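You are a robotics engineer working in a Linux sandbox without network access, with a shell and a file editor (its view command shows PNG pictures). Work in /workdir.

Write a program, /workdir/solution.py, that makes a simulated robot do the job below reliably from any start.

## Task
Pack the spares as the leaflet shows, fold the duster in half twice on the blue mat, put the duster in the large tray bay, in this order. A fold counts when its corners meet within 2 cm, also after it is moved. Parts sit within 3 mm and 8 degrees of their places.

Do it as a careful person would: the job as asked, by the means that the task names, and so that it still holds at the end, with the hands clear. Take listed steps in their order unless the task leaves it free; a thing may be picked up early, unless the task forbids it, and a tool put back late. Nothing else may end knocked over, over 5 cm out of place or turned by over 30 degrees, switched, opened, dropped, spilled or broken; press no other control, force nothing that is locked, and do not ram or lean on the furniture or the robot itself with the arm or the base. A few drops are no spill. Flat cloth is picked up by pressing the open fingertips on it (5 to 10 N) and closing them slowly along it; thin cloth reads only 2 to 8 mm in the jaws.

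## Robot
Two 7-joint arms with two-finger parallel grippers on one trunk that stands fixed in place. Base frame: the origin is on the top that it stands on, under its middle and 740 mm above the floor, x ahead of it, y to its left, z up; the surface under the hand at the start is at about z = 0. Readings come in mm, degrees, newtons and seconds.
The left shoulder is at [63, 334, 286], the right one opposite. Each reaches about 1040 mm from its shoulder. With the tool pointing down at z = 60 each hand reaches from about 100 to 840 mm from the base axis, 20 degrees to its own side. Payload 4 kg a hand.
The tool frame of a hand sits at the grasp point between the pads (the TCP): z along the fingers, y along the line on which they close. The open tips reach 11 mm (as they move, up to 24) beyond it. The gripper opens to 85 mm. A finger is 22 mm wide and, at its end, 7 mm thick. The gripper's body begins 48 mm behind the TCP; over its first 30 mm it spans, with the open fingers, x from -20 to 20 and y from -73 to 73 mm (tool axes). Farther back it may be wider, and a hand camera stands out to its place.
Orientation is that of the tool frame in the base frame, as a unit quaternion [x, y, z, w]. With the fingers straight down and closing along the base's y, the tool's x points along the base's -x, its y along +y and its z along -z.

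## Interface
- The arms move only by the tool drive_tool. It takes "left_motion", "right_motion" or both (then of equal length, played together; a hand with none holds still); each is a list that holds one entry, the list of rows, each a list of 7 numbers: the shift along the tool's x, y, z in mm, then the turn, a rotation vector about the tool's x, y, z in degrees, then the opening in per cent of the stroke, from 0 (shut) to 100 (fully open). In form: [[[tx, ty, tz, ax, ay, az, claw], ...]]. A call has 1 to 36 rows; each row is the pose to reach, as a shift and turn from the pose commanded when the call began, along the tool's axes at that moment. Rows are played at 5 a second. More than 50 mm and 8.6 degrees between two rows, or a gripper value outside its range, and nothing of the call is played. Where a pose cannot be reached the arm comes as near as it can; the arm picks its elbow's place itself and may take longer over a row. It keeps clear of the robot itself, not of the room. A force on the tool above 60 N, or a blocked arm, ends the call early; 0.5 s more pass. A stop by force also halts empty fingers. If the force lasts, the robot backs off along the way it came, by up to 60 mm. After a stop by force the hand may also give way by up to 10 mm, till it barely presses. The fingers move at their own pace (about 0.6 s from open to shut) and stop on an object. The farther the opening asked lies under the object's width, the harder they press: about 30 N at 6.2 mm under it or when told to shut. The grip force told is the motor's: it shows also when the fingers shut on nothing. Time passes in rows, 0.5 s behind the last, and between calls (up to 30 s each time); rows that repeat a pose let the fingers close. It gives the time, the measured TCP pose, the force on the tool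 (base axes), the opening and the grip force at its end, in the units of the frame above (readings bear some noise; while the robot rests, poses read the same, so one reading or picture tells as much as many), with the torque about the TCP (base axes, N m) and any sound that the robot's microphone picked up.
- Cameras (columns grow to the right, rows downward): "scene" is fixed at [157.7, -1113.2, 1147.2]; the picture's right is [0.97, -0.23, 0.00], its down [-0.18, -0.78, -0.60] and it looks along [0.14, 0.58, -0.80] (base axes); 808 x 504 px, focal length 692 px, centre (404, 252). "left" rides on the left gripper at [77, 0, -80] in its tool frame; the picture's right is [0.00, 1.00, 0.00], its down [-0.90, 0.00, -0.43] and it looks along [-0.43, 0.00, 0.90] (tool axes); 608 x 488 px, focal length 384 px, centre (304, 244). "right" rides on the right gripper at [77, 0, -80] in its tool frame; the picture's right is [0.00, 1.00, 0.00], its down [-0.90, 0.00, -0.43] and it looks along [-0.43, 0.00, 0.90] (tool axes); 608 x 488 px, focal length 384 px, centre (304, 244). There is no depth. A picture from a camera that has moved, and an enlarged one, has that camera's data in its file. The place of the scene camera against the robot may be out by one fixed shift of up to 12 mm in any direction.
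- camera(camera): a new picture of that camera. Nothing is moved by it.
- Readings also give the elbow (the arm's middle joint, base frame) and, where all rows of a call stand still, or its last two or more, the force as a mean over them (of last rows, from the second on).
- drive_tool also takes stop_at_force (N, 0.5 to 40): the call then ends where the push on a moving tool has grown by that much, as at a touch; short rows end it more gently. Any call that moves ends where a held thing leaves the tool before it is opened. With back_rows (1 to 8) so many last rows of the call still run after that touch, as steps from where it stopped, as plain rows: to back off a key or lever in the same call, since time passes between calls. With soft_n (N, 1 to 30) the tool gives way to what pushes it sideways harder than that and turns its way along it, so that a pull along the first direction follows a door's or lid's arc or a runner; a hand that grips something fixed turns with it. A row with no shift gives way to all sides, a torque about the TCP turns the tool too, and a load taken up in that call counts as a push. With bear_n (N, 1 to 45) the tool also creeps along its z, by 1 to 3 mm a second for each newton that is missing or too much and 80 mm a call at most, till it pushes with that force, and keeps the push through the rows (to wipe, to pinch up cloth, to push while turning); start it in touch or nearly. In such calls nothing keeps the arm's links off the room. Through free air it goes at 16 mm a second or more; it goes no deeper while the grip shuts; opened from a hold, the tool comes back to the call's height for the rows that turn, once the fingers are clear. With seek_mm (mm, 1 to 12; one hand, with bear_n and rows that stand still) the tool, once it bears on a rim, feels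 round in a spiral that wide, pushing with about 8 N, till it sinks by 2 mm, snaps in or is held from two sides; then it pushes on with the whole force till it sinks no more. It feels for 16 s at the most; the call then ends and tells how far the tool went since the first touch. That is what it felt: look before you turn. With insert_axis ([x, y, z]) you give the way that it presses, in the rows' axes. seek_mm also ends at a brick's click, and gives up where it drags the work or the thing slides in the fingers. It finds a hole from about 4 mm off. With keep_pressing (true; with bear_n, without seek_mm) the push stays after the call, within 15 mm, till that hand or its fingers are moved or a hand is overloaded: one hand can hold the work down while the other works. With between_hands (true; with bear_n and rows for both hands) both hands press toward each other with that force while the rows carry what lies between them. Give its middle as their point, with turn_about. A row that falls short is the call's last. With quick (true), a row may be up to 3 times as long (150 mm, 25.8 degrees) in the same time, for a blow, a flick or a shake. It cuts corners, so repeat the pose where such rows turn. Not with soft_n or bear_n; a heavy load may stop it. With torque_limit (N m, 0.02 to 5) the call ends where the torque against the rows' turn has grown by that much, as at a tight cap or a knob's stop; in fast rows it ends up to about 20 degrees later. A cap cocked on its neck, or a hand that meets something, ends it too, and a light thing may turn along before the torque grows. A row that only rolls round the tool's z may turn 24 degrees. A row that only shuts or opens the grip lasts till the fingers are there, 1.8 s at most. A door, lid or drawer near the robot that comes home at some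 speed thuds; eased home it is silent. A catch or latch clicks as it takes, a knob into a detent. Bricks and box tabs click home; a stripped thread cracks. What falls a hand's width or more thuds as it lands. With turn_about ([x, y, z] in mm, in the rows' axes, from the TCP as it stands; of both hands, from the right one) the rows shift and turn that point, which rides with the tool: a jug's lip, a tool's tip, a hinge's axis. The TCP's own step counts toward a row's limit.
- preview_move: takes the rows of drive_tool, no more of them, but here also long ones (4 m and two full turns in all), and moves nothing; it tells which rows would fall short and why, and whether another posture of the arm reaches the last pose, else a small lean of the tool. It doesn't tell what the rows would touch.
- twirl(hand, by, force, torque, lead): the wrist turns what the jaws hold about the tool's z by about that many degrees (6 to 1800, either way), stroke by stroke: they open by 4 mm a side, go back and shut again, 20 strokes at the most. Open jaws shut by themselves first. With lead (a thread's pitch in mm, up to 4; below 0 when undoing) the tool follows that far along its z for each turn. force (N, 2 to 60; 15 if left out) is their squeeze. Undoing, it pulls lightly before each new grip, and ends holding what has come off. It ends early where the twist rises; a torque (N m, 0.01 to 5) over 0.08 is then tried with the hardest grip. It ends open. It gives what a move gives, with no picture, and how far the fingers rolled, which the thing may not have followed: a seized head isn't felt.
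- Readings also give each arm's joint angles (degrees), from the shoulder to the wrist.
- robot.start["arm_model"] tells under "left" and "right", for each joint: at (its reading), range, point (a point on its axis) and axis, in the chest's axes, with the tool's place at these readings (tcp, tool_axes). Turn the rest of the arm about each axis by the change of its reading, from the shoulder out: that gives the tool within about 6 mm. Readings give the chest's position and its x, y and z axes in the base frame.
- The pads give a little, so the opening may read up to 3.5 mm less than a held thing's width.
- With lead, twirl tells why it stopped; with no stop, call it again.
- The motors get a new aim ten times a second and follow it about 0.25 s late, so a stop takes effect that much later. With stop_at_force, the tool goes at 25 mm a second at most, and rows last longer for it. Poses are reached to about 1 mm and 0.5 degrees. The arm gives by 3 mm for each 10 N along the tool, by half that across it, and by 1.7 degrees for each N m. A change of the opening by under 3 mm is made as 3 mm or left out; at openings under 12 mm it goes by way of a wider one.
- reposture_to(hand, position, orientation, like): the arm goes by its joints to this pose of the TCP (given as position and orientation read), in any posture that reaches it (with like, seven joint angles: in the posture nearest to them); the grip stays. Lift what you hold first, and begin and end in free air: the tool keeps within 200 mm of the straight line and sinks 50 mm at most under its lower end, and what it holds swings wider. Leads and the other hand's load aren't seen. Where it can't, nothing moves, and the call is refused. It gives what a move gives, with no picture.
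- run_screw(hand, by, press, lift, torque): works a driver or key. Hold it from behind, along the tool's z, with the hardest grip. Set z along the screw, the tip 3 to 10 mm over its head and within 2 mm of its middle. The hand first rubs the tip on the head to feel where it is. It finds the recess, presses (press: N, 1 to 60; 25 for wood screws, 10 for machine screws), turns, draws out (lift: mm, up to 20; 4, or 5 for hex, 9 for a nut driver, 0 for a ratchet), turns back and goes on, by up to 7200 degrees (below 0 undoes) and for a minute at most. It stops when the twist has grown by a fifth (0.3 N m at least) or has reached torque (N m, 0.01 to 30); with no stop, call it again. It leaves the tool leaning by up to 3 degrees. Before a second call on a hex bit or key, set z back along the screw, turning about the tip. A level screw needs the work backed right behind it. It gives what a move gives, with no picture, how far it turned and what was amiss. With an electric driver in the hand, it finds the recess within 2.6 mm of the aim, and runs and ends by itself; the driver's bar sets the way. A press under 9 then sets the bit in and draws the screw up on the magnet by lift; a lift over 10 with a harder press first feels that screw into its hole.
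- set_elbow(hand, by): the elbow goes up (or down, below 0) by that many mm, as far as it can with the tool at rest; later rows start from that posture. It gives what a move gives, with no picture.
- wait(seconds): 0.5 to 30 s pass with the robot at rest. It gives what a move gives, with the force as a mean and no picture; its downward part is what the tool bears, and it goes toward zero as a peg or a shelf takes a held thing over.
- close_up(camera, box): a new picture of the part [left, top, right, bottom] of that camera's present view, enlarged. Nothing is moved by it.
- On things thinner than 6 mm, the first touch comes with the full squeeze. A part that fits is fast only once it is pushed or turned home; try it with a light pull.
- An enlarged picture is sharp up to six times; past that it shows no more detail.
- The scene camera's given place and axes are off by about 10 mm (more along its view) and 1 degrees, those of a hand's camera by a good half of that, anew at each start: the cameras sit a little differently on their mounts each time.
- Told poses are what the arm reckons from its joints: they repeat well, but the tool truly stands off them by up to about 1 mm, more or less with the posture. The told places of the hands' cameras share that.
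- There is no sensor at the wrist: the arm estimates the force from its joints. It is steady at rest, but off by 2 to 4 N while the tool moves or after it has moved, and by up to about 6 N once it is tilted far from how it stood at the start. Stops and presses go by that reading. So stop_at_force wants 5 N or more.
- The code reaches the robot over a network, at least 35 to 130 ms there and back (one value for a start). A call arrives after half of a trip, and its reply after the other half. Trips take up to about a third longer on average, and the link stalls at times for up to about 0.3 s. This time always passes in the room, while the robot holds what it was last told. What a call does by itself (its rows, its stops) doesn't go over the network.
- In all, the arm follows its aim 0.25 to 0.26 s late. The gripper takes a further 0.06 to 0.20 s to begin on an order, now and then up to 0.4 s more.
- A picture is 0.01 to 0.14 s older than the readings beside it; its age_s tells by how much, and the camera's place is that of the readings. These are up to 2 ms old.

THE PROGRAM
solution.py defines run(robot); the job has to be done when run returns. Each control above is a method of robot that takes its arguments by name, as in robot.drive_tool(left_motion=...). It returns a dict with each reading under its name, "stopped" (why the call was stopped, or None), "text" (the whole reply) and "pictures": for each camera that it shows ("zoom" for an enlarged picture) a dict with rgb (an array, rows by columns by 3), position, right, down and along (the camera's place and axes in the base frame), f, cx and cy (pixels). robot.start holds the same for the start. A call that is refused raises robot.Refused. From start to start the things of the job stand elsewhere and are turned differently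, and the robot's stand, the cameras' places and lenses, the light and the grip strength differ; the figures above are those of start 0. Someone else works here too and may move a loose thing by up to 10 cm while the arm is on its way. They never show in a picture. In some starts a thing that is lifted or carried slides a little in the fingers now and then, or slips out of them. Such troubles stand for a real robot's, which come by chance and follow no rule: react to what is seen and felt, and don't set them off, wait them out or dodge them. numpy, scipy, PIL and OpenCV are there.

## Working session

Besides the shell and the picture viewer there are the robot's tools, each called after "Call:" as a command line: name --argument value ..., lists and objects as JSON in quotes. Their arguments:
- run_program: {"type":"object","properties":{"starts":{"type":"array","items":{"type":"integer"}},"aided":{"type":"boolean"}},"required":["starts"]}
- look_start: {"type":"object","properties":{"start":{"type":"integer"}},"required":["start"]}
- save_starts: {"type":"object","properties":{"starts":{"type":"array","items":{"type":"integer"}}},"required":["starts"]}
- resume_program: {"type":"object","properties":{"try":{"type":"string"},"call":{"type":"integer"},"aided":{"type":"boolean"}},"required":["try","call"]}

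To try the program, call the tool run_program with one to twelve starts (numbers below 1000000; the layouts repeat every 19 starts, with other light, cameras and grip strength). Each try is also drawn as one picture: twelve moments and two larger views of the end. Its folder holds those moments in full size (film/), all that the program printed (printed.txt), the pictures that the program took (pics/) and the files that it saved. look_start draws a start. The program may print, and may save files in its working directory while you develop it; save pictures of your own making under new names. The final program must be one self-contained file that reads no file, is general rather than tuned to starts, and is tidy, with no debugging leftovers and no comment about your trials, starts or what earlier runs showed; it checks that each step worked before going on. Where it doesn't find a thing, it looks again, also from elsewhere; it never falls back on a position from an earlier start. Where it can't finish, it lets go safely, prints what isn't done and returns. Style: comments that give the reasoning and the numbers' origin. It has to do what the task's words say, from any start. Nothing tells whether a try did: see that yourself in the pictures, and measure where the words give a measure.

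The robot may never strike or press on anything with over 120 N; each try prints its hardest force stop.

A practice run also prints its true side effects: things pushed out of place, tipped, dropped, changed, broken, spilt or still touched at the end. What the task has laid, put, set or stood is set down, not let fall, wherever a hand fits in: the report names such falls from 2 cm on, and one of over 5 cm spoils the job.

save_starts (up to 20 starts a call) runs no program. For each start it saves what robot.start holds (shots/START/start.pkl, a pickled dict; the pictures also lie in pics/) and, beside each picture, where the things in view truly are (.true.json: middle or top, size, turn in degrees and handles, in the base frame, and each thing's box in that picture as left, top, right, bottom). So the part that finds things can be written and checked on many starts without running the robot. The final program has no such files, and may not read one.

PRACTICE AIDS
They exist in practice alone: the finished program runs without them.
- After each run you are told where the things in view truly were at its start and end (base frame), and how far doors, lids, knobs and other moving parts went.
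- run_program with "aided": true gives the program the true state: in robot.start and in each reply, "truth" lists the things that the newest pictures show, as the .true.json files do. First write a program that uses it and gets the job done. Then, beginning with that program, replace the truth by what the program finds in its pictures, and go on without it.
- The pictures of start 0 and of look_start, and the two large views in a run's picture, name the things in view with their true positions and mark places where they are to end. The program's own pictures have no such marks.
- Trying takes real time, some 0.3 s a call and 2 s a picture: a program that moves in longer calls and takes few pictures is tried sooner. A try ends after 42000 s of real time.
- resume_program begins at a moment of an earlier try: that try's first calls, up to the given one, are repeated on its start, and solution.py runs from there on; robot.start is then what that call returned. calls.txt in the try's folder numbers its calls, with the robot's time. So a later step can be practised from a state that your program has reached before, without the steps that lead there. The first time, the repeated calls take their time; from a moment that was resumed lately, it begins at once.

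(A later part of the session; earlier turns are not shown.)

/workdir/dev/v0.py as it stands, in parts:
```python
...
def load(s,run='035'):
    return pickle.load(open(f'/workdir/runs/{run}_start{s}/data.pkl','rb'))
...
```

```bash
cd /workdir && cat dev/src/c_move.py dev/src/d_bench.py dev/src/z_run.py
```

```text
# --------------------------------------------------------------------------- motion

def tip_length(gap):
    """How far the fingertips stand beyond the TCP: the linkage draws them back as the jaws open."""
    return float(np.interp(gap, (0, 20, 45, 60, STROKE), (24, 24, 21.5, 18, 11)))


class Pose:
    """A TCP pose. At yaw 0 the jaws close along the base's y, and the camera is always on the side
    yaw + 180. `lean` is a level vector: where the fingers point, and by how many degrees off plumb.
    The wrists can turn from yaw -30 to 300, so yaws are never wrapped."""

    def __init__(self, place, yaw, lean=np.zeros(3), gap=None):
        self.place, self.yaw, self.lean, self.gap = np.array(place, float), yaw, np.array(lean, float), gap

    @property
    def turn(self):
        tip = Rotation.from_rotvec(np.cross(self.lean, UP), degrees=True)
        return tip * Rotation.from_euler("z", self.yaw, degrees=True) * Rotation.from_quat([0, 1, 0, 0])

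    def but(self, **changes):
        return Pose(**{**vars(self), **changes})

    def shifted(self, d):
        return self.but(place=self.place + d)

    def toward(self, other, t):
        mix = [a + t * (b - a) for a, b in zip((self.place, self.yaw, self.lean), (other.place, other.yaw, other.lean))]
        return Pose(*mix, other.gap)

    def eased(self, hand, way=None):
        """Near its own foot the arm can't hold the tool plumb, as the elbow folds only so far. Lean the
        fingers toward `way` (by default toward the foot) until the wrist is far enough out."""
        way = unit(at_height(SHOULDER[hand] - self.place, 0)) if way is None else way
        for extra in np.arange(0, 45, 0.5):
            pose = self.but(lean=self.lean + extra * way)
            if np.linalg.norm(pose.place - pose.turn.apply(WRIST * UP) - SHOULDER[hand]) >= FOLDED_ARM:
                break
        return pose

    @staticmethod
    def of_tips(tips, yaw, lean, gap):
        """The pose that has the middle between the fingertips at `tips`."""
        pose = Pose(tips, yaw, lean, gap)
        return pose.shifted(-pose.turn.apply(tip_length(gap) * UP))

    @staticmethod
    def looking(target, distance, yaw, slant=0.0, gap=0.0):
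        """The pose whose camera looks at `target`, `slant` degrees off straight down."""
        pose = Pose(target, yaw, (CAMERA_TILT - slant) * heading(yaw + 180), gap)
        axis = np.array([-np.sin(np.radians(CAMERA_TILT)), 0, np.cos(np.radians(CAMERA_TILT))])
        return pose.shifted(-pose.turn.apply(distance * axis + CAMERA_AT))


class Arms:
    """Absolute moves on top of drive_tool, whose rows count from the pose last commanded."""

    def __init__(self, robot):
        self.robot, self.now = robot, robot.start
        self.aim, self.unsure = {}, set()
        for hand in HANDS:
            self.aim[hand] = self.measured(hand, 0.0).but(gap=min(self.width(hand), STROKE))

    def measured(self, hand, near=None):
        turn = Rotation.from_quat(self.now[hand + "_orientation"])
        axis = turn.apply(UP)
        lean = unit(at_height(axis, 0)) * np.degrees(np.arccos(np.clip(-axis[2], -1, 1)))
        yaw = bearing((Rotation.from_rotvec(np.cross(UP, lean), degrees=True) * turn).apply([-1, 0, 0]))
        near = self.aim[hand].yaw if near is None else near
        gap = self.aim[hand].gap if hand in self.aim else None
        return Pose(self.now[hand + "_position"], near + wrap(yaw - near), lean, gap)

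    def width(self, hand):
        return self.now[hand + "_gripper_width"]

    def force(self, hand):
        return np.array(self.now[hand + "_contact_force"], float)

    def play(self, rows, **options):
        """Drive through {hand: [Pose, ...]}. True if every row was played and reached."""
        for first in range(0, len(next(iter(rows.values()))), 36):
            chunk = {hand: poses[first:first + 36] for hand, poses in rows.items()}
            motions = {}
            for hand, poses in chunk.items():
                back = self.aim[hand].turn.inv()
                motions[hand + "_motion"] = [[
                    [*back.apply(p.place - self.aim[hand].place).tolist(),
                     *(back * p.turn).as_rotvec(degrees=True).tolist(),
                     float(np.clip(p.gap / STROKE * 100, 0, 100))] for p in poses]]
            self.now = self.robot.drive_tool(**motions, **options)
            done = not self.now["stopped"]
            for hand, poses in chunk.items():
                self.aim[hand] = poses[-1]
                there = self.measured(hand)
                off = np.linalg.norm(there.place - poses[-1].place)
                twist = np.degrees((there.turn.inv() * poses[-1].turn).magnitude())
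                loaded = np.linalg.norm(self.force(hand)) > 5
                # After a stop or a press the robot's aim is only roughly known, and a loaded arm gives:
                # take the reading for it, and once more when the hand is next in free air.
                if self.now["stopped"] or "bear_n" in options or off > 8 or twist > 3:
                    self.aim[hand] = there
                    self.unsure.add(hand)
                    done = done and ("bear_n" in options or (off < 15 and twist < 5))
                elif not loaded and (hand in self.unsure or off > 2.5 or twist > 1):
                    self.aim[hand] = there
                    self.unsure.discard(hand)
            if not done:
                return False
        return True

    def go(self, step=45.0, ease=None, **ways):
        """Straight lines through the waypoints given as left= and right=, `step` mm a row. Other
        keywords go to drive_tool. A waypoint without a gap keeps the jaws as they are."""
        options = {k: ways.pop(k) for k in list(ways) if k not in HANDS}
        ways = {hand: way if isinstance(way, list) else [way] for hand, way in ways.items()}
        rows = {hand: [self.aim[hand]] for hand in ways}
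        for goals in zip(*ways.values()):
            legs = {}
            for hand, goal in zip(ways, goals):
                start = rows[hand][-1]
                legs[hand] = start, goal.but(gap=start.gap if goal.gap is None else goal.gap).eased(hand, ease)
            # A row may turn by 8.6 degrees; 6.5 leaves room for the easing on the way.
            count = int(np.ceil(max(max(np.linalg.norm(a.place - b.place) / step,
                                        (abs(a.yaw - b.yaw) + np.linalg.norm(a.lean - b.lean)) / 6.5, 0.1)
                                    for a, b in legs.values())))
            while True:
                new = {hand: [a] + [a.toward(b, k / count).eased(hand, ease) for k in range(1, count + 1)]
                       for hand, (a, b) in legs.items()}
                jerk = max((p.turn.inv() * q.turn).magnitude() for r in new.values() for p, q in zip(r, r[1:]))
                if np.degrees(jerk) < 8.3 or count > 100:
                    break
                count += 1 + count // 4
            for hand in ways:
                rows[hand] += new[hand][1:]
        return self.play({hand: r[1:] for hand, r in rows.items()}, **options)

    def settle(self, hand, pose):
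        """Go there and take out what the joints' friction leaves over, about a millimetre."""
        self.go(30.0, **{hand: pose})
        for _ in range(2):
            there = self.measured(hand)
            if np.linalg.norm((there.place - pose.place)[:2]) < 0.4:
                break
            self.aim[hand] = there
            self.go(**{hand: pose})

    def jaws(self, steps=1, **gaps):
        self.play({hand: [self.aim[hand].but(gap=self.aim[hand].gap + (gap - self.aim[hand].gap) * k / steps)
                          for k in range(1, steps + 1)] for hand, gap in gaps.items()})

    def lift(self, z, *hands, step=30.0):
        """Straight up to that height, for those of the hands that are lower."""
        ways = {h: self.aim[h].but(place=at_height(self.aim[h].place, z)) for h in hands if self.aim[h].place[2] < z}
        return self.go(step, **ways) if ways else True

    def touch(self, hand, depth, force=5.0):
        """Sink by `depth` at most, until something is felt. True if it was."""
        self.go(3.0, stop_at_force=force, **{hand: self.aim[hand].shifted(-depth * UP)})
        return "force" in (self.now["stopped"] or "")


# --------------------------------------------------------------------------- the bench

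PARKED = {"left": Pose((220, 110, 330), 135), "right": Pose((420, -470, 330), 135)}
HOVER = 165.0   # TCP height from which what lies under the tool shows clear of the fingers and their load


class Bench:
    """The robot with what it has learnt about its cameras and the table."""

    def __init__(self, robot):
        self.robot, self.arms = robot, Arms(robot)
        self.mount = {hand: np.zeros(6) for hand in HANDS}
        self.white = {hand: np.ones(3) for hand in HANDS}
        self.tray = self.mat = None

    def look(self, hand, pose=None):
        if pose is not None:
            self.arms.go(**{hand: pose})
        picture = self.robot.camera(camera=hand)["pictures"][hand]
        return View(picture, self.mount[hand], self.white[hand])

    def park(self, hand):
        """Up and back toward the arm's own side, in one line: a stretched arm can't go straight up."""
        self.arms.go(**{hand: PARKED[hand]})

    def find_tray(self):
        """Look over the right arm's part of the table until the tray shows."""
        for x, y in ((400, -430), (480, -300), (420, -600), (300, -560), (560, -460)):
            tray = self.look("right", Pose((x, y, 330), 135)).tray()
            if tray is not None:
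                self.tray = tray
                return
        raise Trouble("the tray was not found")

    def rings(self, view, reach, spares=RINGED):
        """Sightings of those empty holders that lie clear of the picture's edge and the fingers."""
        found = []
        for spare in spares:
            x, y = view.project(self.tray(*spare.seat, RING_TOP / 2))
            if 35 < x < 573 and 35 < y < (255 if abs(x - 304) < 150 else 300):
                centre, quality = view.holder(spare, self.tray, reach)
                if quality > 0.4:
                    found.append((view, spare, view.project(centre)))
        return found

    def calibrate(self, hand, poses):
        """Find the camera's colour cast from the grey tray and its true mount from the rings."""
        views = [self.look(hand, pose) for pose in poses]
        floor = []
        for view in views:
            for u in (-55, 55):
                patch = view.plan(view.rgb, Frame(self.tray(u, -10), 0), TRAY_FLOOR, 16, 2).reshape(-1, 3)
                floor.append(patch[patch.min(1) > 75])   # not the fingers, nor outside the picture
        grey = np.median(np.concatenate(floor), axis=0)
        self.white[hand] = grey / grey[1]
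        for view in views:
            view.set_white(self.white[hand])
        for reach in (20, 5):
            sightings = [s for view in views for s in self.rings(view, reach)]
            if len(sightings) < 10:
                return False
            mount, tray, miss = fit_mounts(sightings, self.tray, self.mount[hand])
            for view in views:
                view.set_mount(mount)
            self.mount[hand], self.tray = mount, tray
        log("calibrated", hand, mount, len(sightings), miss, tray.centre, tray.yaw)
        return miss < 0.6

    def get_bearings(self):
        self.arms.jaws(left=0, right=0)   # shut fingers hide least of the picture
        self.park("left")
        for _ in range(3):
            self.find_tray()
            t = self.tray
            # Near and far, turned and shifted: only so do a mount's shift and its twist come apart.
            right = [Pose(t(u, v, z), t.yaw + yaw) for u, v, z, yaw in
                     ((-30, 30, 300, 180), (-20, 90, 170, 180), (-30, 70, 160, 265), (40, 110, 290, 265), (-30, 110, 170, 90))]
            if self.calibrate("right", right):
                return
        raise Trouble("the right camera could not be calibrated on the tray's rings")


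def log(*words, show=False):
    pass


def run(robot):
    bench = Bench(robot)
    bench.get_bearings()
    Packer(bench).pack_all()
```

```bash
cd /workdir && cat dev/src/e_pack.py
```

```text
# --------------------------------------------------------------------------- the spares

CARRY = 64.0   # height of a carried part's lowest point: the tallest thing on its way stands 50 high
# Places in the empty bay, clear of its label, where a fallen part is laid and then stood up.
LAY_AT, STAND_AT = (0.0, -115.0), (0.0, -15.0)


class Packer:
    """Puts the spares into their holders with the right hand."""

    def __init__(self, bench):
        self.bench, self.arms = bench, bench.arms
        self.loose = {}      # part -> (foot, turn of its label), while it is known to stand there
        self.last = {}       # part -> where it was last seen or held
        self.packed = []
        self.misses = 0      # grips that have failed in a row

    def pack_all(self):
        self.survey()
        for spare in SPARES:
            # A part that fell upside down among the holders needs five rounds.
            if not any(self.pack(spare, attempt) for attempt in range(12)):
                raise Trouble(f"the {spare.name} could not be packed")
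            self.packed.append(spare)

    def pack(self, spare, attempt):
        self.sight(spare)
        if spare not in self.loose:
            if attempt and self.sits(spare):
                return True
            if not self.recover(spare):
                return False
        load = self.pick(spare)
        self.misses = self.misses + 1 if load is None else 0
        return load is not None and self.seat(spare, *load) and self.sits(spare)

    # ---- finding

    def lookouts(self):
        tray = self.bench.tray
        for u, v, yaw in ((190, 20, 180), (0, 0, 180), (200, -110, 180), (190, 120, 90), (330, 0, 180), (-60, 90, 180)):
            yield Pose.looking(tray(u, v), 400, tray.yaw + yaw, 8, gap=STROKE)

    def survey(self):
        """Look over the table round the tray, place by place, until all parts have been seen standing."""
        for pose in self.lookouts():
            view = self.bench.look("right", pose)
            for spare in (s for s in SPARES if s not in self.loose):
                spots = [at_height(view.hit(px.mean(axis=0), np.mean(spare.band)), 0) for px in view.spots(spare.colour)]
                fits = [view.part(spare, c, 8) for c in spots if np.any(abs(self.bench.tray.local(c)) > TRAY_HALF)]
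                # The leaflet's drawings have the parts' colours too, but no wood round them.
                fits = [f for f in fits if f[2] > 0.55 and
                        view.plan(view.colour("wood"), Frame(f[0], 0), 0, spare.radius + 22, 2).mean() > 0.25]
                if fits:
                    self.loose[spare] = max(fits, key=lambda f: f[2])[:2]
            if len(self.loose) == len(SPARES):
                break
        log("survey", {s.name[:6]: c[0][:2].round().tolist() for s, c in self.loose.items()})

    def refit(self, view, spare):
        """Refit the tray's frame on the empty holders in view, so that it is exact at this part's."""
        bench, z = self.bench, (TRAY_FLOOR + RING_TOP) / 2
        found = {s: view.hit(px, RING_TOP if s.boxy else z)
                 for _, s, px in bench.rings(view, 12, [s for s in SPARES if s not in self.packed])}
        anchors = sorted(found, key=lambda s: np.hypot(*np.subtract(s.seat, spare.seat)))
        for anchor in anchors:
            arms = [(found[s] - found[anchor], bench.tray(*s.seat) - bench.tray(*anchor.seat)) for s in anchors if s is not anchor]
            turns = [wrap(bearing(a) - bearing(b)) for a, b in arms if abs(np.hypot(*a[:2]) - np.hypot(*b[:2])) < 1.5]
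            if turns or len(found) == 1:
                # One pair of holders gives the turn to a degree only, so the old turn counts as well.
                yaw = bench.tray.yaw + np.median(turns + [0.0])
                log("  refit", anchor.name, (found[anchor] - bench.tray(*anchor.seat))[:2], np.array(turns))
                bench.tray = Frame(found[anchor] - Frame((0, 0), yaw)(*anchor.seat), yaw)
                return True
        return False

    def sight(self, spare):
        """Measure the part's holder from right above it: the arm is then as it will be when it brings the part."""
        for _ in range(2):
            tray = self.bench.tray
            self.arms.lift(HOVER, "right")
            view = self.bench.look("right", Pose(tray(*spare.seat, HOVER), tray.yaw + 180))
            if self.refit(view, spare) or any(self.in_seat(view, s) for s in self.packed[-2:]):
                return
            log("  TRAY?", spare.name, show=True)
            self.bench.find_tray()

    def in_seat(self, view, spare):
        tray = self.bench.tray
        foot, turn, quality = view.part(spare, tray(*spare.seat, TRAY_FLOOR), 8, seated=True)
        log("  in seat", spare.name, (foot - tray(*spare.seat))[:2], turn, round(quality, 2))
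        # One that stands on the rim shows 6 mm off from here; a label may be 8 degrees off.
        return quality > 0.45 and np.linalg.norm(tray.local(foot) - spare.seat) < 3.2 and (
            turn is None or abs(wrap(turn - tray.yaw, 180)) < 5)

    def sits(self, spare):
        tray = self.bench.tray
        view = self.bench.look("right", Pose(tray(*spare.seat, HOVER), tray.yaw + 180))
        if self.in_seat(view, spare):
            return True
        log("  NOT SEATED", spare.name, show=True)
        return False

    def known(self, view, spare):
        """Mask of what may be mistaken for this part: its holder, the packed parts, the bay's label."""
        tray, mask = self.bench.tray, np.zeros(view.light.shape, np.uint8)
        shapes = [(BAY_CENTRE, (94, 28), (TRAY_FLOOR,))]
        shapes += [(s.seat, np.array(s.size) + 11, (TRAY_FLOOR, RING_TOP)) for s in self.packed + [spare]]
        shapes += [(s.seat, np.array(s.size) + 3, (TRAY_FLOOR, TRAY_FLOOR + s.height)) for s in self.packed]
        if spare.colour == "black":   # the fingers, and the shade in the small rings
            mask[285:] = 1
            shapes += [(s.seat, s.size, (RING_TOP,)) for s in SPARES if s.radius < 12]
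        for place, size, band in shapes:
            cv2.fillConvexPoly(mask, view.outline(tray(*place), size, band, tray.yaw).astype(np.int32), 1)
        return mask > 0

    def track_down(self, spare):
        """Foot and rotation of a part that may have fallen, rolled or been moved."""
        bench, tray = self.bench, self.bench.tray
        yaw, tried = tray.yaw + 180, []

        def known(view):
            return self.known(view, spare)

        def over(p, aside, slant, distance, gap):
            # The leaflet leans back from v = 200 on; below v = 215 the hand stays well clear of it.
            u, v = tray.local(p) + (-25, aside)
            return Pose.looking(tray(u, min(v, 215), 20), distance, yaw, slant, gap)

        first = [over(self.last[spare], 0, 15, 330, STROKE)] if spare in self.last else []
        for pose in first + list(self.lookouts()):
            view, guesses = bench.look("right", pose), []
            for colour in {c for c, _, _ in spare.bands if c == spare.colour or np.mean(spare.colours == c) > 0.45}:
                for px in view.spots(colour):
                    seeds = np.concatenate([view.hit(px, z) for z in (10, 20, 30, 40)])
                    u, v = tray.local(seeds.mean(axis=0))
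                    if u > -160 and v < 260:   # not the duster, nor the leaflet's drawings
                        foot, turn, quality = fit_pose(spare, [view], known, colour, seeds, 5, 400)
                        place = foot + turn.apply(spare.skin.mean(axis=0))
                        if quality > 0.25:
                            guesses.append((quality - np.hypot(*(place - self.last.get(spare, place))[:2]) / 500, place, colour, seeds))
            for _, place, colour, seeds in sorted(guesses, key=lambda g: -g[0])[:3]:
                if all(np.linalg.norm((place - p)[:2]) > 15 for p in tried):
                    tried.append(place)
                    # From three sides, each about 25 degrees off plumb, for its height and tilt.
                    views = [bench.look("right", over(place, aside, slant, 250, 0)) for aside, slant in ((100, 10), (0, 30), (-100, 10))]
                    foot, turn, quality = fit_pose(spare, views, known, colour, seeds)
                    log("  FOUND", spare.name, tray.local(foot), foot[2], "axis", (10 * turn.apply(UP) @ np.array([tray.u, tray.v, UP]).T).round(), quality, show=True)
                    if quality > 0.33:
                        return foot, turn
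        raise Trouble(f"the {spare.name} was not found")

    # ---- picking up

    def room(self, spare, place, yaw, gap, z):
        """How far the open fingers, with their tips at the height z, stay from what else stands there."""
        tray = self.bench.tray
        x, y = np.meshgrid(np.linspace(-11, 11, 7), np.outer((-1, 1), (0, 0.5, 1)))

        def fingers(top):   # 22 wide; 7 thick at the tip and a millimetre more for each 4 above it
            return tray.local(Frame(place, yaw)(x.ravel(), (np.sign(y + 1e-9 * np.repeat((-1, 1), 3)[:, None]) * gap / 2
                                                           + y * (7 + (top - z) / 4)).ravel()))

        things = [(s.seat, s.radius + s.play + RING_WALL, RING_TOP) for s in SPARES]
        things += [(s.seat, s.radius, TRAY_FLOOR + s.height) for s in self.packed]
        things += [(tray.local(foot), s.radius, s.height) for s, (foot, _) in self.loose.items() if s is not spare]
        room = [np.linalg.norm(fingers(top) - c, axis=1).min() - r for c, r, top in things if top > z - 1]
        if z < TRAY_RIM + 1:
            p = fingers(TRAY_RIM)
            edge = np.max(abs(p) - TRAY_HALF, axis=1)
            room += [abs(edge + 1.5).min() - 1.5, np.maximum(abs(p[:, 1] - DIVIDER) - 1.5, edge).min()]
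        return min(room + [8.0])

    @staticmethod
    def across(spare, turn, yaw):
        """Width of the standing part between jaws at this yaw."""
        return spare.size[0] if spare.boxy and abs(wrap(turn - yaw, 180)) > 45 else spare.size[1]

    def grip_yaw(self, spare, foot, turn):
        """The yaw that leaves the open fingers most room. The camera stays on the side off the leaflet,
        and a label lies along the fingers' width if it can, as there is most room so at the holder."""
        tray = self.bench.tray
        yaws = tray.yaw + np.arange(30, 211, 10)
        if spare.boxy:
            yaws = [tray.yaw + 120 + wrap(turn + k - tray.yaw - 120, 180) for k in (0, 90)]
        return max(yaws, key=lambda yaw: self.room(spare, foot, yaw, self.across(spare, turn, yaw) + 12, foot[2] + spare.tips)
                   - (abs(yaw - tray.yaw - 180) / 60 if turn is None else abs(wrap(turn - yaw, 180)) / 20))

    def holds(self, width):
        return self.arms.now["right_grip_force"] > 6 and width - 6 < self.arms.width("right") < width + 4

    def pick(self, spare):
        """Grip a standing part. Gives its width, its label's turn in the jaws and the TCP's height over its foot."""
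        arms = self.arms
        foot, turn = self.loose.pop(spare)
        yaw = self.grip_yaw(spare, foot, turn)
        self.last[spare] = foot
        # Look from right above it, and again from half way down: it may have been moved meanwhile.
        for z in (HOVER, foot[2] + max(spare.height + 50, 100)):
            view = self.bench.look("right", Pose(at_height(foot, z), yaw, gap=62))
            seen, turn, quality = view.part(spare, foot, 10)
            log(" ", spare.name, "seen", seen - foot, turn, round(quality, 2), "yaw", round(yaw))
            if quality < 0.5 or np.linalg.norm(seen - foot) > 5:
                log("  MOVED", spare.name, z, quality, seen - foot, show=True)
                return None
            foot = seen
            if spare.boxy:
                yaw += wrap(turn - yaw, 90)
        width = self.across(spare, turn, yaw)
        grip = Pose(foot + (spare.tips + tip_length(width)) * UP, yaw, gap=width + 12)
        arms.settle("right", grip.but(place=foot + (spare.height + 30) * UP))
        if arms.go(5.0, right=grip, stop_at_force=7):
            arms.jaws(2, right=width - 4)   # some 18 N: a firm hold, but not the hardest
            log("  gripped", arms.width("right"), arms.now["right_grip_force"], arms.measured("right").place - grip.place)
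            if self.holds(width):
                return width, None if turn is None else turn - yaw, grip.place[2] - foot[2]
            arms.jaws(right=width + 12)
        log("  MISSED", spare.name, arms.now["stopped"], show=True)
        return None

    # ---- putting in

    def carry(self, spare, width, *poses):
        """False if the part slips out on the way."""
        self.arms.go(25.0, right=list(poses))
        self.last[spare] = self.arms.aim["right"].place
        if not self.holds(width):
            log("  LOST", spare.name, self.bench.tray.local(self.last[spare]), show=True)
        return self.holds(width)

    def seat(self, spare, width, twist, stem):
        arms, bench = self.arms, self.bench
        picked, (u, v), high = arms.aim["right"], spare.seat, stem + CARRY
        # By way of the empty bay, where a part that slips does no harm and is easily picked up again.
        if not self.carry(spare, width, picked.but(place=at_height(picked.place, max(high, picked.place[2] + 25))),
                          Pose(bench.tray(u - 15, 0, high), bench.tray.yaw + 180)):
            return False
        view = bench.look("right")
        if not any(np.linalg.norm(view.project(bench.tray(*s.seat, 12)) - px) < 6
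                   for _, s, px in bench.rings(view, 8, [s for s in SPARES if s not in self.packed])):
            log("  TRAY MOVED?", spare.name, show=True)
            self.sight(spare)
        tray = bench.tray
        # Jaws across the rows leave most room; a label has to lie along them, as in the leaflet.
        yaw = tray.yaw + (180 if twist is None else 135 + wrap(45 - twist, 180))
        above = Pose(tray(u, v, stem + RING_TOP + 8), yaw)
        if not self.carry(spare, width, arms.aim["right"].but(yaw=yaw), above.but(place=tray(u, v, high)), above):
            return False
        arms.settle("right", above)
        log("  above", arms.measured("right").place - above.place, arms.measured("right").yaw - yaw)

        def on_rim():   # the rim is 16 mm over the floor; the part may have slid down a little in the jaws
            return arms.measured("right").place[2] - stem - TRAY_FLOOR > 10

        arms.touch("right", RING_TOP - TRAY_FLOOR + 11, 6)
        short = arms.measured("right").place[2] - stem - TRAY_FLOOR
        log("  down", spare.name, short, arms.force("right"), show=abs(short) > 2.5)
        if on_rim() and self.holds(width):
            arms.play({"right": [arms.aim["right"]] * 2}, bear_n=8, seek_mm=6)
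            log("  seek", arms.measured("right").place[2] - stem - TRAY_FLOOR, show=True)
            if on_rim() and self.holds(width):   # it must have shifted in the jaws: grip it anew
                aside = Pose(tray(*STAND_AT, high), yaw)
                if self.carry(spare, width, above.but(place=tray(u, v, high)), aside):
                    self.set_down(spare, width, aside.but(place=tray(*STAND_AT, stem + TRAY_FLOOR)))
                return False
        arms.jaws(2, right=width + 7)
        arms.lift(HOVER, "right")
        return True

    def set_down(self, spare, width, pose):
        """Lower the part until it is felt to rest, near `pose`; let go and draw back along the fingers."""
        arms = self.arms
        if self.carry(spare, width, pose.shifted(15 * UP)):
            arms.touch("right", 25, 6)
            log("  set down", arms.measured("right").place[2] - pose.place[2], show=True)
            arms.jaws(3, right=width + 14)
            there = arms.aim["right"]
            back = there.shifted(there.turn.apply(-45 * UP) + 10 * UP)
            arms.go(20.0, right=[back, back.but(place=at_height(back.place, 130))])
            arms.go(right=Pose(at_height(pose.place, HOVER), pose.yaw))

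    # ---- a part that isn't standing where it stood

    def recover(self, spare):
        """Find the part anew. True if it stands upright; if not, it is brought one step nearer to that."""
        tray = self.bench.tray
        foot, turn = self.track_down(spare)
        axis = turn.apply(UP)
        body = foot + turn.apply(spare.skin)
        if spare.two_headed:
            # The spool may stand on either end. Of the fuse pack only the label tells the top; while that
            # is out of sight any side will do for it, as long as all quarter turns go the same way.
            up = tray.v if abs(axis[2]) < 0.9 else -UP if spare.boxy else UP
            if axis @ up < 0:
                foot, turn, axis = foot + spare.height * axis, turn * Rotation.from_euler("x", 180, degrees=True), -axis
        top = at_height(body.mean(axis=0), body[:, 2].max())
        upright = self.bench.look("right", Pose(at_height(top, HOVER), tray.yaw + 180)).printed(top) if spare.boxy else axis[2] > 0.9
        self.last[spare] = middle = body.mean(axis=0)
        if upright:
            floors = (TRAY_FLOOR, RING_TOP) if np.all(abs(tray.local(middle)) < TRAY_HALF) else (0.0,)
            near = at_height(middle, min(floors, key=lambda z: abs(z - body[:, 2].min())))
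            near, label, quality = self.bench.look("right", Pose(at_height(near, HOVER), tray.yaw + 180)).part(spare, near, 8)
            if quality > 0.5 and self.misses < 2:
                self.loose[spare] = near, label
                return True
        # The way that its top end points, or will point after a quarter turn.
        way = bearing(axis) if abs(axis[2]) < 0.9 else bearing(turn.apply([1, 0, 0])) if spare.boxy else tray.yaw + 90
        u, v = tray.local(middle) - LAY_AT
        ready = abs(u) < 65 and -25 < v < 120 and abs(wrap(way - tray.yaw - 90, 360 if abs(axis[2]) < 0.9 else 90)) < 35
        if ready and abs(axis[2]) > 0.9:
            way = tray.yaw + 90 + wrap(way - tray.yaw - 90, 90)
        self.turn_over(spare, foot, turn, way, ready and not upright and axis[2] < 0.5)
        return False

    def turn_over(self, spare, foot, turn, way, tip):
        """Take the part across its axis and lay it in the bay with `way` toward the holders; or, if it
        lies so already, `tip` it up by a quarter turn: the fingers lean 20 degrees one way to take it
        and 70 the other way to stand it, which keeps both the camera and the wrist off the tray."""
        arms, tray = self.arms, self.bench.tray
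        axis, body = turn.apply(UP), foot + turn.apply(spare.skin)
        if tip:   # it rests on the bay's floor, which is known better than the pictures give its height
            foot, body = (p + (TRAY_FLOOR - body[:, 2].min()) * UP for p in (foot, body))
        plans = []
        for along in (0,) if tip else (0, -5, 5, -10, 10):
            at = foot + (spare.tips + along) * axis
            for askew in (0,) if tip or spare.boxy else (0, -20, 20) if abs(axis[2]) < 0.9 else range(-90, 90, 30):
                yaw = 135 + wrap(way + askew + 180 - 135, 360 if tip else 180)
                x, y = Frame(at, yaw).local(body).T
                y = y[abs(x) < 12]
                place = at + heading(yaw + 90) * (y.max() + y.min()) / 2
                for z in (max(at[2] - 4, body[:, 2].min() + 5.5), RING_TOP + 1.5, TRAY_RIM + 1.5):
                    # Room for the fingers comes first, then a hold below the part's widest place.
                    merit = min(self.room(spare, place, yaw, np.ptp(y) + 6, z), 3) - abs(z - at[2] + 4) / 3
                    plans.append((merit - abs(along) / 8 - abs(askew) / 40 - 9 * (z < at[2] - 5), at_height(place, z), yaw, askew))
        plans.sort(key=lambda plan: -plan[0])
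        merit, tips, yaw, askew = plans[0 if tip else self.misses]   # another hold, if the best one keeps failing
        x, y = Frame(tips, yaw - askew).local(body).T
        width = np.ptp(y[abs(x) < 9])
        gap = width + 6 + abs(askew) / 3 + np.clip(2 * self.room(spare, tips, yaw, width + 8, tips[2]), 0, 8)
        grip = Pose.of_tips(tips, yaw, -20 * tip * heading(way), gap)
        log("  TIP" if tip else "  LAY", spare.name, merit, tray.local(tips), tips[2], yaw, width, gap, show=True)
        arms.go(right=grip.but(place=at_height(grip.place, HOVER)))
        arms.settle("right", grip.but(place=at_height(grip.place, 85)))
        if not arms.go(5.0, right=grip, stop_at_force=6):
            log("  blocked", arms.measured("right").place[2] - grip.place[2], show=True)
            arms.go(right=arms.aim["right"].shifted(1.5 * UP))
        arms.jaws(3, right=width - 5)
        log("  width", arms.width("right"), arms.now["right_grip_force"], show=True)
        if not self.holds(width):
            arms.jaws(right=gap)
            self.misses += 1
            return
        held, self.misses = arms.aim["right"], 0
        if tip:
            end = Pose.of_tips(tray(*STAND_AT), tray.yaw + 270, 70 * tray.v, width - 5)
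        else:
            end = Pose(tray(*LAY_AT), yaw + wrap(tray.yaw + 90 - way - askew + yaw - 135) + 135 - yaw, gap=width - 5)
        swing = end.turn * held.turn.inv()
        end.place[2] = TRAY_FLOOR - swing.apply(body - held.place)[:, 2].min()
        high = held.place[2] + CARRY - body[:, 2].min()
        if self.carry(spare, width, held.but(place=at_height(held.place, high)), end.but(place=at_height(end.place, high))):
            self.set_down(spare, width, end)
```

```bash
cd /workdir && cat dev/dv.py dev/droptest.py dev/replay.py dev/base.py dev/build.sh; ls runs
```

```text
import sys,os,pickle,re; sys.path.insert(0,'/workdir/dev')
import numpy as np, importlib, main
importlib.reload(main)
np.set_printoptions(precision=1,suppress=True,linewidth=170)
def fmt(w):
    if isinstance(w,(float,np.floating)): return f'{w:.2f}'.rstrip('0').rstrip('.')
    return str(w)
LOG=[]; BENCH=[]
def log(*w,show=False):
    s=' '.join(map(fmt,w)); LOG.append(s)
    with open('log.txt','a') as f: f.write(f'[{CALLS[0]}] '+s+'\n')
    if (show and not QUIET) or VERBOSE: print(s)
    if BENCH and BENCH[0].tray is not None:
        b=BENCH[0]; pickle.dump(dict(mount=b.mount,white=b.white,tray=(b.tray.centre,b.tray.yaw),mat=b.mat and (b.mat.centre,b.mat.yaw)),open('bench.pkl','wb'))
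VERBOSE=False; QUIET=False; CALLS=[0]
main.log=log
_init=main.Bench.__init__
class Counted:
    def __init__(s,r): s._r=r
    def __getattr__(s,k):
        a=getattr(s._r,k)
        if not callable(a): return a
        def f(*x,**y):
            CALLS[0]+=1; return a(*x,**y)
        return f
def init(s,robot): _init(s,Counted(robot)); BENCH[:]=[s]
main.Bench.__init__=init
def start_no(): return int(re.search(r'start(\d+)',os.getcwd()).group(1))
def restore(robot,run,call=0):
    """Bench with the calibration of an earlier try, for resume_program"""
    b=main.Bench(robot); d=pickle.load(open(f'/workdir/runs/{run}/bench.pkl','rb')); CALLS[0]=call
    b.mount,b.white,b.tray=d['mount'],d['white'],main.Frame(*d['tray']); b.mat=d['mat'] and main.Frame(*d['mat'])
    return b
import sys; sys.path.insert(0,'/workdir/dev')
import dv, numpy as np; from dv import main
from main import *
def run(robot):
    dv.QUIET=True; rng=np.random.default_rng(dv.start_no()+7); done=set(); seat=Packer.seat
    def drop(s,spare,width,twist,stem):
        if spare in done: return seat(s,spare,width,twist,stem)
        done.add(spare); a,t=s.arms,s.bench.tray; p=a.aim['right']; high=stem+CARRY
        k=rng.random(); u,v=(rng.uniform(-60,90),rng.uniform(20,100)) if k<.45 else (rng.uniform(-60,120),rng.uniform(-80,10)) if k<.85 else t.local(p.place)-(25,0)
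        e=Pose(t(u,v,high),t.yaw+180,rng.uniform(0,35)*heading(rng.uniform(0,360)))
        if s.carry(spare,width,p.but(place=at_height(p.place,high)),e.shifted(30*t.u)):
            a.go(25.,right=[e,e.shifted(-30*t.u).but(gap=width+25)]); s.bench.robot.wait(seconds=1)
            a.go(right=Pose(at_height(e.place,HOVER),e.yaw))
        s.last[spare]=e.place; main.log('  DROP',spare.name,u,v); return False
    Packer.seat=drop
    try: main.run(robot)
    except Trouble as e: print('TROUBLE',e)
    out=''
    for l in dv.LOG:
        w=l.split()[0]
        out+={'DROP':'|'+l.split()[1][:3]+':','FOUND':'f','LAY':'L','TIP':'T','LOST':'!','NOT':'n','MOVED':'m','MISSED':'x','blocked':'b','seek':'s','TRAY?':'?','TRAY':'t','down':'.'}.get(w,'')
    print(out)
import sys,glob,json,os,re,pickle; sys.path.insert(0,'/workdir/dev')
import numpy as np, cv2, main
from main import *
from PIL import Image
np.set_printoptions(precision=1,suppress=True,linewidth=170)
def pic(f):
    d=json.load(open(f[:-4]+'.json')); d=d.get('camera',d) if isinstance(d.get('camera'),dict) else d
    d['rgb']=np.array(Image.open(f).convert('RGB')); return d
class Run:
    def __init__(s,name):
        s.dir='/workdir/runs/'+name; s.files=sorted(glob.glob(s.dir+'/pics/*.png'),key=lambda f:int(os.path.basename(f).split('_')[0]))
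        s.files=[f for f in s.files if '/000_' not in f]
        b=s.b=Bench.__new__(Bench); b.mount={h:np.zeros(6) for h in HANDS}; b.white={h:np.ones(3) for h in HANDS}
        if os.path.exists(s.dir+'/bench.pkl'):
            d=pickle.load(open(s.dir+'/bench.pkl','rb')); b.mount,b.white=d['mount'],d['white']; b.tray=Frame(*d['tray']); b.mat=d.get('mat') and Frame(*d['mat'])
        else:
            it=iter(s.files); b.look=lambda hand,pose=None: View(pic(next(it)),b.mount[hand],b.white[hand]); b.park=lambda h:None
            b.get_bearings()
        s.nums=[int(l.split()[0]) for l in open(s.dir+'/calls.txt') if 'camera' in l or 'close_up' in l][-len(s.files):]
    def view(s,n):
        f=s.files[s.nums.index(n)]; h='left' if 'left' in f[-9:] else 'right'
        return View(pic(f),s.b.mount[h],s.b.white[h])
def sheet(ims,cols,out='/workdir/tmp/m.png',size=None):
    ims=[np.clip(i,0,255).astype(np.uint8) for i in ims]; ims=[np.dstack([i]*3) if i.ndim==2 else i for i in ims]
    size=size or ims[0].shape[1::-1]; ims=[cv2.resize(i,size,interpolation=cv2.INTER_AREA) for i in ims]
    while len(ims)%cols: ims.append(0*ims[0])
    Image.fromarray(np.vstack([np.hstack(ims[i:i+cols]) for i in range(0,len(ims),cols)])).save(out)
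import numpy as np, time, pickle, json
from scipy.spatial.transform import Rotation as Rot, Slerp
HANDS=('left','right')
np.set_printoptions(precision=1,suppress=True,linewidth=160)
CAM=np.array([77.,0,-80])
def down(yaw,lean=0.0,lean_dir=0.0):
    """tool pointing down; yaw 0 => closing along base y, camera on the -x side"""
    R=Rot.from_euler('z',yaw,degrees=True)*Rot.from_quat([0,1,0,0])
    if lean:
        a=np.radians(lean_dir)  # direction the fingertips point toward
        R=Rot.from_rotvec(np.radians(lean)*np.array([np.sin(a),-np.cos(a),0]))*R
    return R
def view_pose(target,dist,yaw,tilt=0.0):
    """camera looks at target from dist; tilt 25.5 = tool vertical, 0 = camera straight down"""
    R=down(yaw,25.5-tilt,yaw+180)
    along=R.apply([-0.4305,0,0.9026])
    return np.array(target,float)-dist*along-R.apply(CAM),R
class Rig:
    def __init__(s,robot):
        s.r=robot; s.last=robot.start
        if 'left_position' not in s.last: s.last=robot.wait(seconds=0.5)
        s.cmd={h:s.meas(h) for h in HANDS}
        s.claw={h:(lambda w: 0 if s.last[h+'_grip_force']>8 else min(100,max(0,w/85*100)))(s.last[h+'_gripper_width']) for h in HANDS}
    def meas(s,h):
        return np.array(s.last[h+'_position'],float),Rot.from_quat(s.last[h+'_orientation'])
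    def rel(s,h,p,R,claw):
        p0,R0=s.cmd[h]
        return [*map(float,R0.inv().apply(p-p0)),*map(float,(R0.inv()*R).as_rotvec(degrees=True)),float(claw)]
    def preview(s,h,poses):
        return s.r.preview_move(**{h+'_motion':[[s.rel(h,np.array(p,float),R,s.claw[h]) for p,R in poses]]})['text']
    def play(s,rows,**kw):
        """rows: {hand:[(p,R,claw)]}"""
        n=len(next(iter(rows.values())))
        for i in range(0,n,36):
            a={h+'_motion':[[s.rel(h,*x) for x in v[i:i+36]]] for h,v in rows.items()}
            s.last=s.r.drive_tool(**a,**kw)
            for h,v in rows.items():
                p,R,c=v[i:i+36][-1]; s.cmd[h]=(np.array(p,float),R); s.claw[h]=c
            extra=[k for k in s.last if not k.startswith(('left_','right_','chest','time_s','text','truth','pictures','stopped','left joints allow','right joints allow'))]
            if (s.last['stopped'] and 'as was asked' not in s.last['stopped']) or extra: print('  STOP',str(s.last['stopped'])[:70],[str(s.last[k])[:90] for k in extra])
            if s.last['stopped'] or 'bear_n' in kw:
                for h in rows: s.cmd[h]=s.meas(h)
                if s.last['stopped']: return False
            for h in rows:
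                e=np.linalg.norm(s.meas(h)[0]-s.cmd[h][0])
                if e>6: print('  OFF',h,round(e,1),s.meas(h)[0],s.cmd[h][0])
                if e>1.5 and np.linalg.norm(s.last[h+'_contact_force'])<4: s.cmd[h]=(s.meas(h)[0],s.cmd[h][1])
        return True
    def go(s,left=None,right=None,step=40,turn=8,hold=0,**kw):
        """each: list of waypoints (p,R[,claw]); None entries keep"""
        W={h:w for h,w in (('left',left),('right',right)) if w is not None}
        W={h:(w if isinstance(w,list) else [w]) for h,w in W.items()}
        cur={h:(*s.cmd[h],s.claw[h]) for h in W}; rows={h:[] for h in W}
        for k in range(len(next(iter(W.values())))):
            nx={}
            for h in W:
                w=W[h][k]
                nx[h]=(cur[h][0] if w[0] is None else np.array(w[0],float),cur[h][1] if len(w)<2 or w[1] is None else w[1],cur[h][2] if len(w)<3 else w[2])
            n=max(1,*[int(np.ceil(max(np.linalg.norm(nx[h][0]-cur[h][0])/step,np.degrees((cur[h][1].inv()*nx[h][1]).magnitude())/turn))) for h in W])
            for h in W:
                rv=(cur[h][1].inv()*nx[h][1]).as_rotvec()
                for i in range(1,n+1):
                    t=i/n; rows[h].append((cur[h][0]+t*(nx[h][0]-cur[h][0]),cur[h][1]*Rot.from_rotvec(rv*t),nx[h][2]))
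            cur=nx
        for h in W: rows[h]+=[rows[h][-1]]*hold
        return s.play(rows,**kw)
    def grip(s,n=1,**c):
        rows={h:[(*s.cmd[h],s.claw[h]+(v-s.claw[h])*i/n) for i in range(1,n+1)] for h,v in c.items()}
        return s.play(rows)
    def st(s,tag='',hs=HANDS,q=False):
        L=s.last
        print(tag,*[f"| {h[0]} {s.M.inv(L[h+'_position']).round().astype(int).tolist()} F{np.array(L[h+'_contact_force']).round(1).tolist()} w{L[h+'_gripper_width']}"+(f" q{np.round(L[h+'_joint angles']).astype(int).tolist()}" if q else '') for h in hs])
    def cs(s,tag):
        d=s.duster()
        if d is None: print(tag,'no duster'); return
        print(tag,s.M.inv(d['own_corners']).round().astype(int).tolist(),d['lies_open'],'top',d['top_z']); return np.array(d['own_corners'])
    def pic(s,c):
        r=s.r.camera(camera=c); s.last=dict(s.last,truth=r.get('truth',[])); return r['pictures'][c]
    def duster(s):
        for t in s.last.get('truth',[]):
            if t['name']=='duster': return t
U=np.array([.7071,-.7071,0]);V=np.array([.7071,.7071,0])
class Mat:
    def __init__(s,c): s.c=np.array([c[0],c[1],0.])
    def __call__(s,u,v,z=0): return s.c+u*U+v*V+np.array([0,0,z])
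    def inv(s,p): d=np.array(p,float)-s.c; return np.array([d@U,d@V,d[2]]) if d.ndim==1 else np.c_[d@U,d@V,d[:,2]]

def pinch(g,h,p,R,w=45,f=7,ws=None,z0=38,quiet=True):
    g.go(**{h:[((p[0],p[1],max(60,min(90,g.cmd[h][0][2]))),R,w/.85),((p[0],p[1],z0),R)]})
    g.go(**{h:((p[0],p[1],z0-22),R)},step=3,stop_at_force=5); zt=g.meas(h)[0][2]
    p0=g.cmd[h][0]; c=g.claw[h]
    if ws is None: ws=list(np.arange(w-4,12.5,-4))
    t=g.last['time_s']
    g.play({h:[(p0,R,c)]*2+[(p0,R,x/.85) for x in ws]+[(p0,R,0)]*2},bear_n=f)
    g.cmd[h]=(g.cmd[h][0],R)
    return f"zt{zt} z{g.meas(h)[0][2]} F{g.last[h+'_contact_force'][2]} w{g.last[h+'_gripper_width']} dt{g.last['time_s']-t:.1f}"
def tilt(R,ax,deg): return R*Rot.from_euler(ax,deg,degrees=True)
SH={'left':np.array([60,330,286.]),'right':np.array([60,-330,286.])}
def leaned(p,yaw=135,lean_dir=225,h='right',need=258):
    for a in range(0,50):
        R=down(yaw,a,lean_dir)
        if np.linalg.norm(np.array(p)-R.apply([0,0,310])-SH[h])>=need: break
    return R
def stroke(g,h,p,d,R,f=3,claw=0,step=4,depth=None):
    g.go(**{h:[((p[0],p[1],70),R,claw),((p[0],p[1],46),R)]})
    g.go(**{h:((p[0],p[1],22),R)},step=3,stop_at_force=5); zt=g.meas(h)[0][2]
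    p0=g.cmd[h][0].copy(); n=max(1,int(np.linalg.norm(d)/step))
    if depth is None:
        g.play({h:[(p0,R,claw)]*2+[(p0+d*i/n,R,claw) for i in range(1,n+1)]+[(p0+d,R,claw)]},bear_n=f)
    else:
        p0[2]=depth
        g.play({h:[(p0,R,claw)]*2+[(p0+d*i/n,R,claw) for i in range(1,n+1)]+[(p0+d,R,claw)]})
    s=f"zt{zt} z{g.meas(h)[0][2]} F{g.last[h+'_contact_force']}"
    g.go(**{h:(g.cmd[h][0]+[0,0,40],R)},step=15)
    return s
def sweep(g,h,a,b,R,z,claw=0,step=8):
    g.go(**{h:[((a[0],a[1],70),R,claw),((a[0],a[1],z+8),R)]},step=30)
    g.go(**{h:[((a[0],a[1],z),R),((b[0],b[1],z),R),((b[0],b[1],z+16),R)]},step=step)
    g.go(**{h:((b[0],b[1],80),R)})
def drag2(g,ps,ds,Rs,f=2,step=4):
    hs=list(ps)
    g.go(**{h:[((ps[h][0],ps[h][1],70),Rs[h],0),((ps[h][0],ps[h][1],42),Rs[h])] for h in hs})
    for h in hs: g.go(**{h:((ps[h][0],ps[h][1],22),Rs[h])},step=3,stop_at_force=5)
    n=max(1,int(max(np.linalg.norm(ds[h]) for h in hs)/step))
    g.play({h:[(g.cmd[h][0]+ds[h]*min(n,max(0,i))/n,Rs[h],0) for i in range(-1,n+2)] for h in hs},bear_n=f)
    g.go(**{h:(g.cmd[h][0]+[0,0,40],Rs[h]) for h in hs},step=15)
def shove(g,h,hem,inw,yaw,w=45,inside=28,roll=5,f=7,lean=0,still=1.0):
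    """inner finger's pad lands `inside` from the hem and stays; outer finger shoves the hem"""
    ax=np.cross([0,0,1],inw)   # rotation about ax by -roll lifts the inner side
    R=Rot.from_rotvec(-ax*np.radians(roll))*down(yaw,lean,yaw)
    tip=R.apply([0,0,22]); tip[2]=0
    p=np.array(hem,float)+inw*(inside-w/2)-tip
    g.go(**{h:[((p[0],p[1],70),R,w/.85),((p[0],p[1],42),R)]})
    g.go(**{h:((p[0],p[1],20),R)},step=3,stop_at_force=5); zt=g.meas(h)[0][2]
    p0=g.cmd[h][0]; t=g.last['time_s']
    ws=[w,w]+list(np.arange(w-4,12.5,-4))+[0,0,0]
    g.play({h:[(p0+inw*still*(w-max(x,8))/2,R,x/.85) for x in ws]},bear_n=f)
    g.cmd[h]=(g.cmd[h][0],R)
    return f"zt{zt} z{g.meas(h)[0][2]} F{g.last[h+'_contact_force'][2]} w{g.last[h+'_gripper_width']} dt{g.last['time_s']-t:.1f}"
def variant(vs):
    import os
    f='/workdir/tmp/cnt'; n=int(open(f).read()) if os.path.exists(f) else 0
    open(f,'w').write(str(n+1)); v=vs[n%len(vs)]; print('VAR',v); return v
def spread(C):
    return np.array([np.linalg.norm(C[i]-C[j]) for i in range(4) for j in range(i)]).round()
#!/bin/bash
cat /workdir/dev/src/*.py > /workdir/dev/main.py
002_start13
003_start13
004_start13
005_start13
006_start13
007_start13
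008_start13
009_start13
010_start13
011_start13
012_start13
013_start13
014_start13
015_start13
016_start13
017_start13
018_start13
019_start13
020_start13
021_start13
022_start13
023_start13
024_start13
025_start13
026_start13
027_start13
028_start13
029_start13
030_start13
031_start13
032_start13
033_start13
034_start13
035_start0
035_start14
035_start7
035_start9
036_start14
037_start0
037_start1
037_start14
037_start2
037_start3
037_start4
037_start5
037_start6
038_start2
038_start3
038_start4
039_start3
040_start2
040_start3
040_start4
041_start2
041_start3
041_start4
042_start2
042_start3
042_start4
```

View /workdir/start0/pics/000_scene.png

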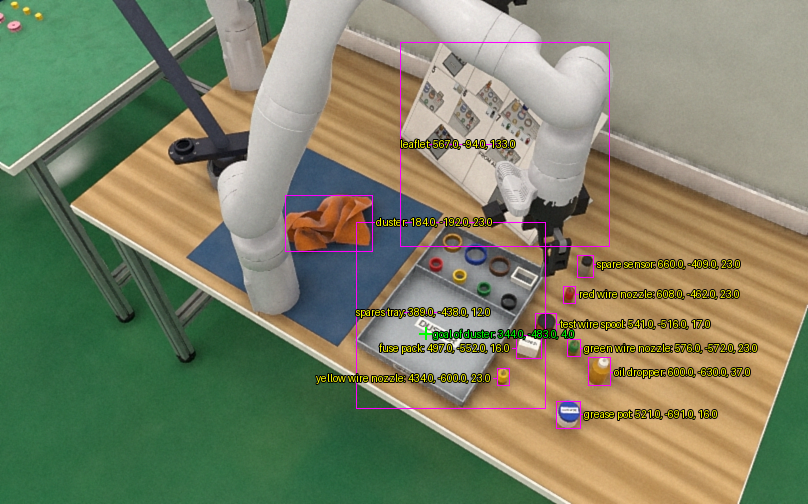

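```bash
cd /workdir && ls runs/006_start13 runs/008_start13 runs/015_start13 runs/015_start13/pics | head -80; cat shots/13/*.true.json | head -c 100; ls shots/13 shots/13/pics; python3 -c "
import json,glob
for f in glob.glob('shots/13/**/*scene*.true.json',recursive=True):
    d=json.load(open(f))
    for t in (d if isinstance(d,list) else d.get('things',d)):
        if 'duster' in str(t)[:60] or 'mat' in str(t)[:40]: print(t)
"; ls tmp
```

```text
runs/006_start13:
calls.txt
film
film.png
pics
printed.txt
solution.py

runs/008_start13:
calls.txt
film
film.png
pics
printed.txt
solution.py

runs/015_start13:
calls.txt
film
film.png
pics
printed.txt
solution.py

runs/015_start13/pics:
134_left.json
134_left.png
135_left.json
135_left.png
137_left.json
137_left.png
145_left.json
145_left.png
162_left.json
162_left.png
shots/13:
pics
start.pkl

shots/13/pics:
000_left.json
000_left.png
000_left.true.json
000_right.json
000_right.png
000_right.true.json
000_scene.json
000_scene.png
000_scene.true.json
{'name': 'duster', 'centre': [148.0, -157.0, 23.0], 'corners': [[221.0, -217.0, 4.0], [239.0, -100.0, 19.0], [70.0, -131.0, 31.0], [51.0, -182.0, 16.0]], 'top_z': 65.0, 'own_corners': [[51.0, -182.0, 16.0], [137.0, -205.0, 5.0], [158.0, -205.0, 18.0], [185.0, -83.0, 4.0]], 'lies_open': 0.24, 'box': [285, 160, 403, 218]}
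{'name': 'blue mat', 'top': [124.0, -166.0, 3.0], 'size': [380.0, 380.0], 'yaw': -45.0}
a.png
a.py
b.png
b.py
cal0.pkl
cal14.pkl
cal7.pkl
cal9.pkl
cnt
fix.pkl
m.png
m0.png
m1.png
m2.png
m3.pngcat: 'shots/13/*.true.json': No such file or directory
```

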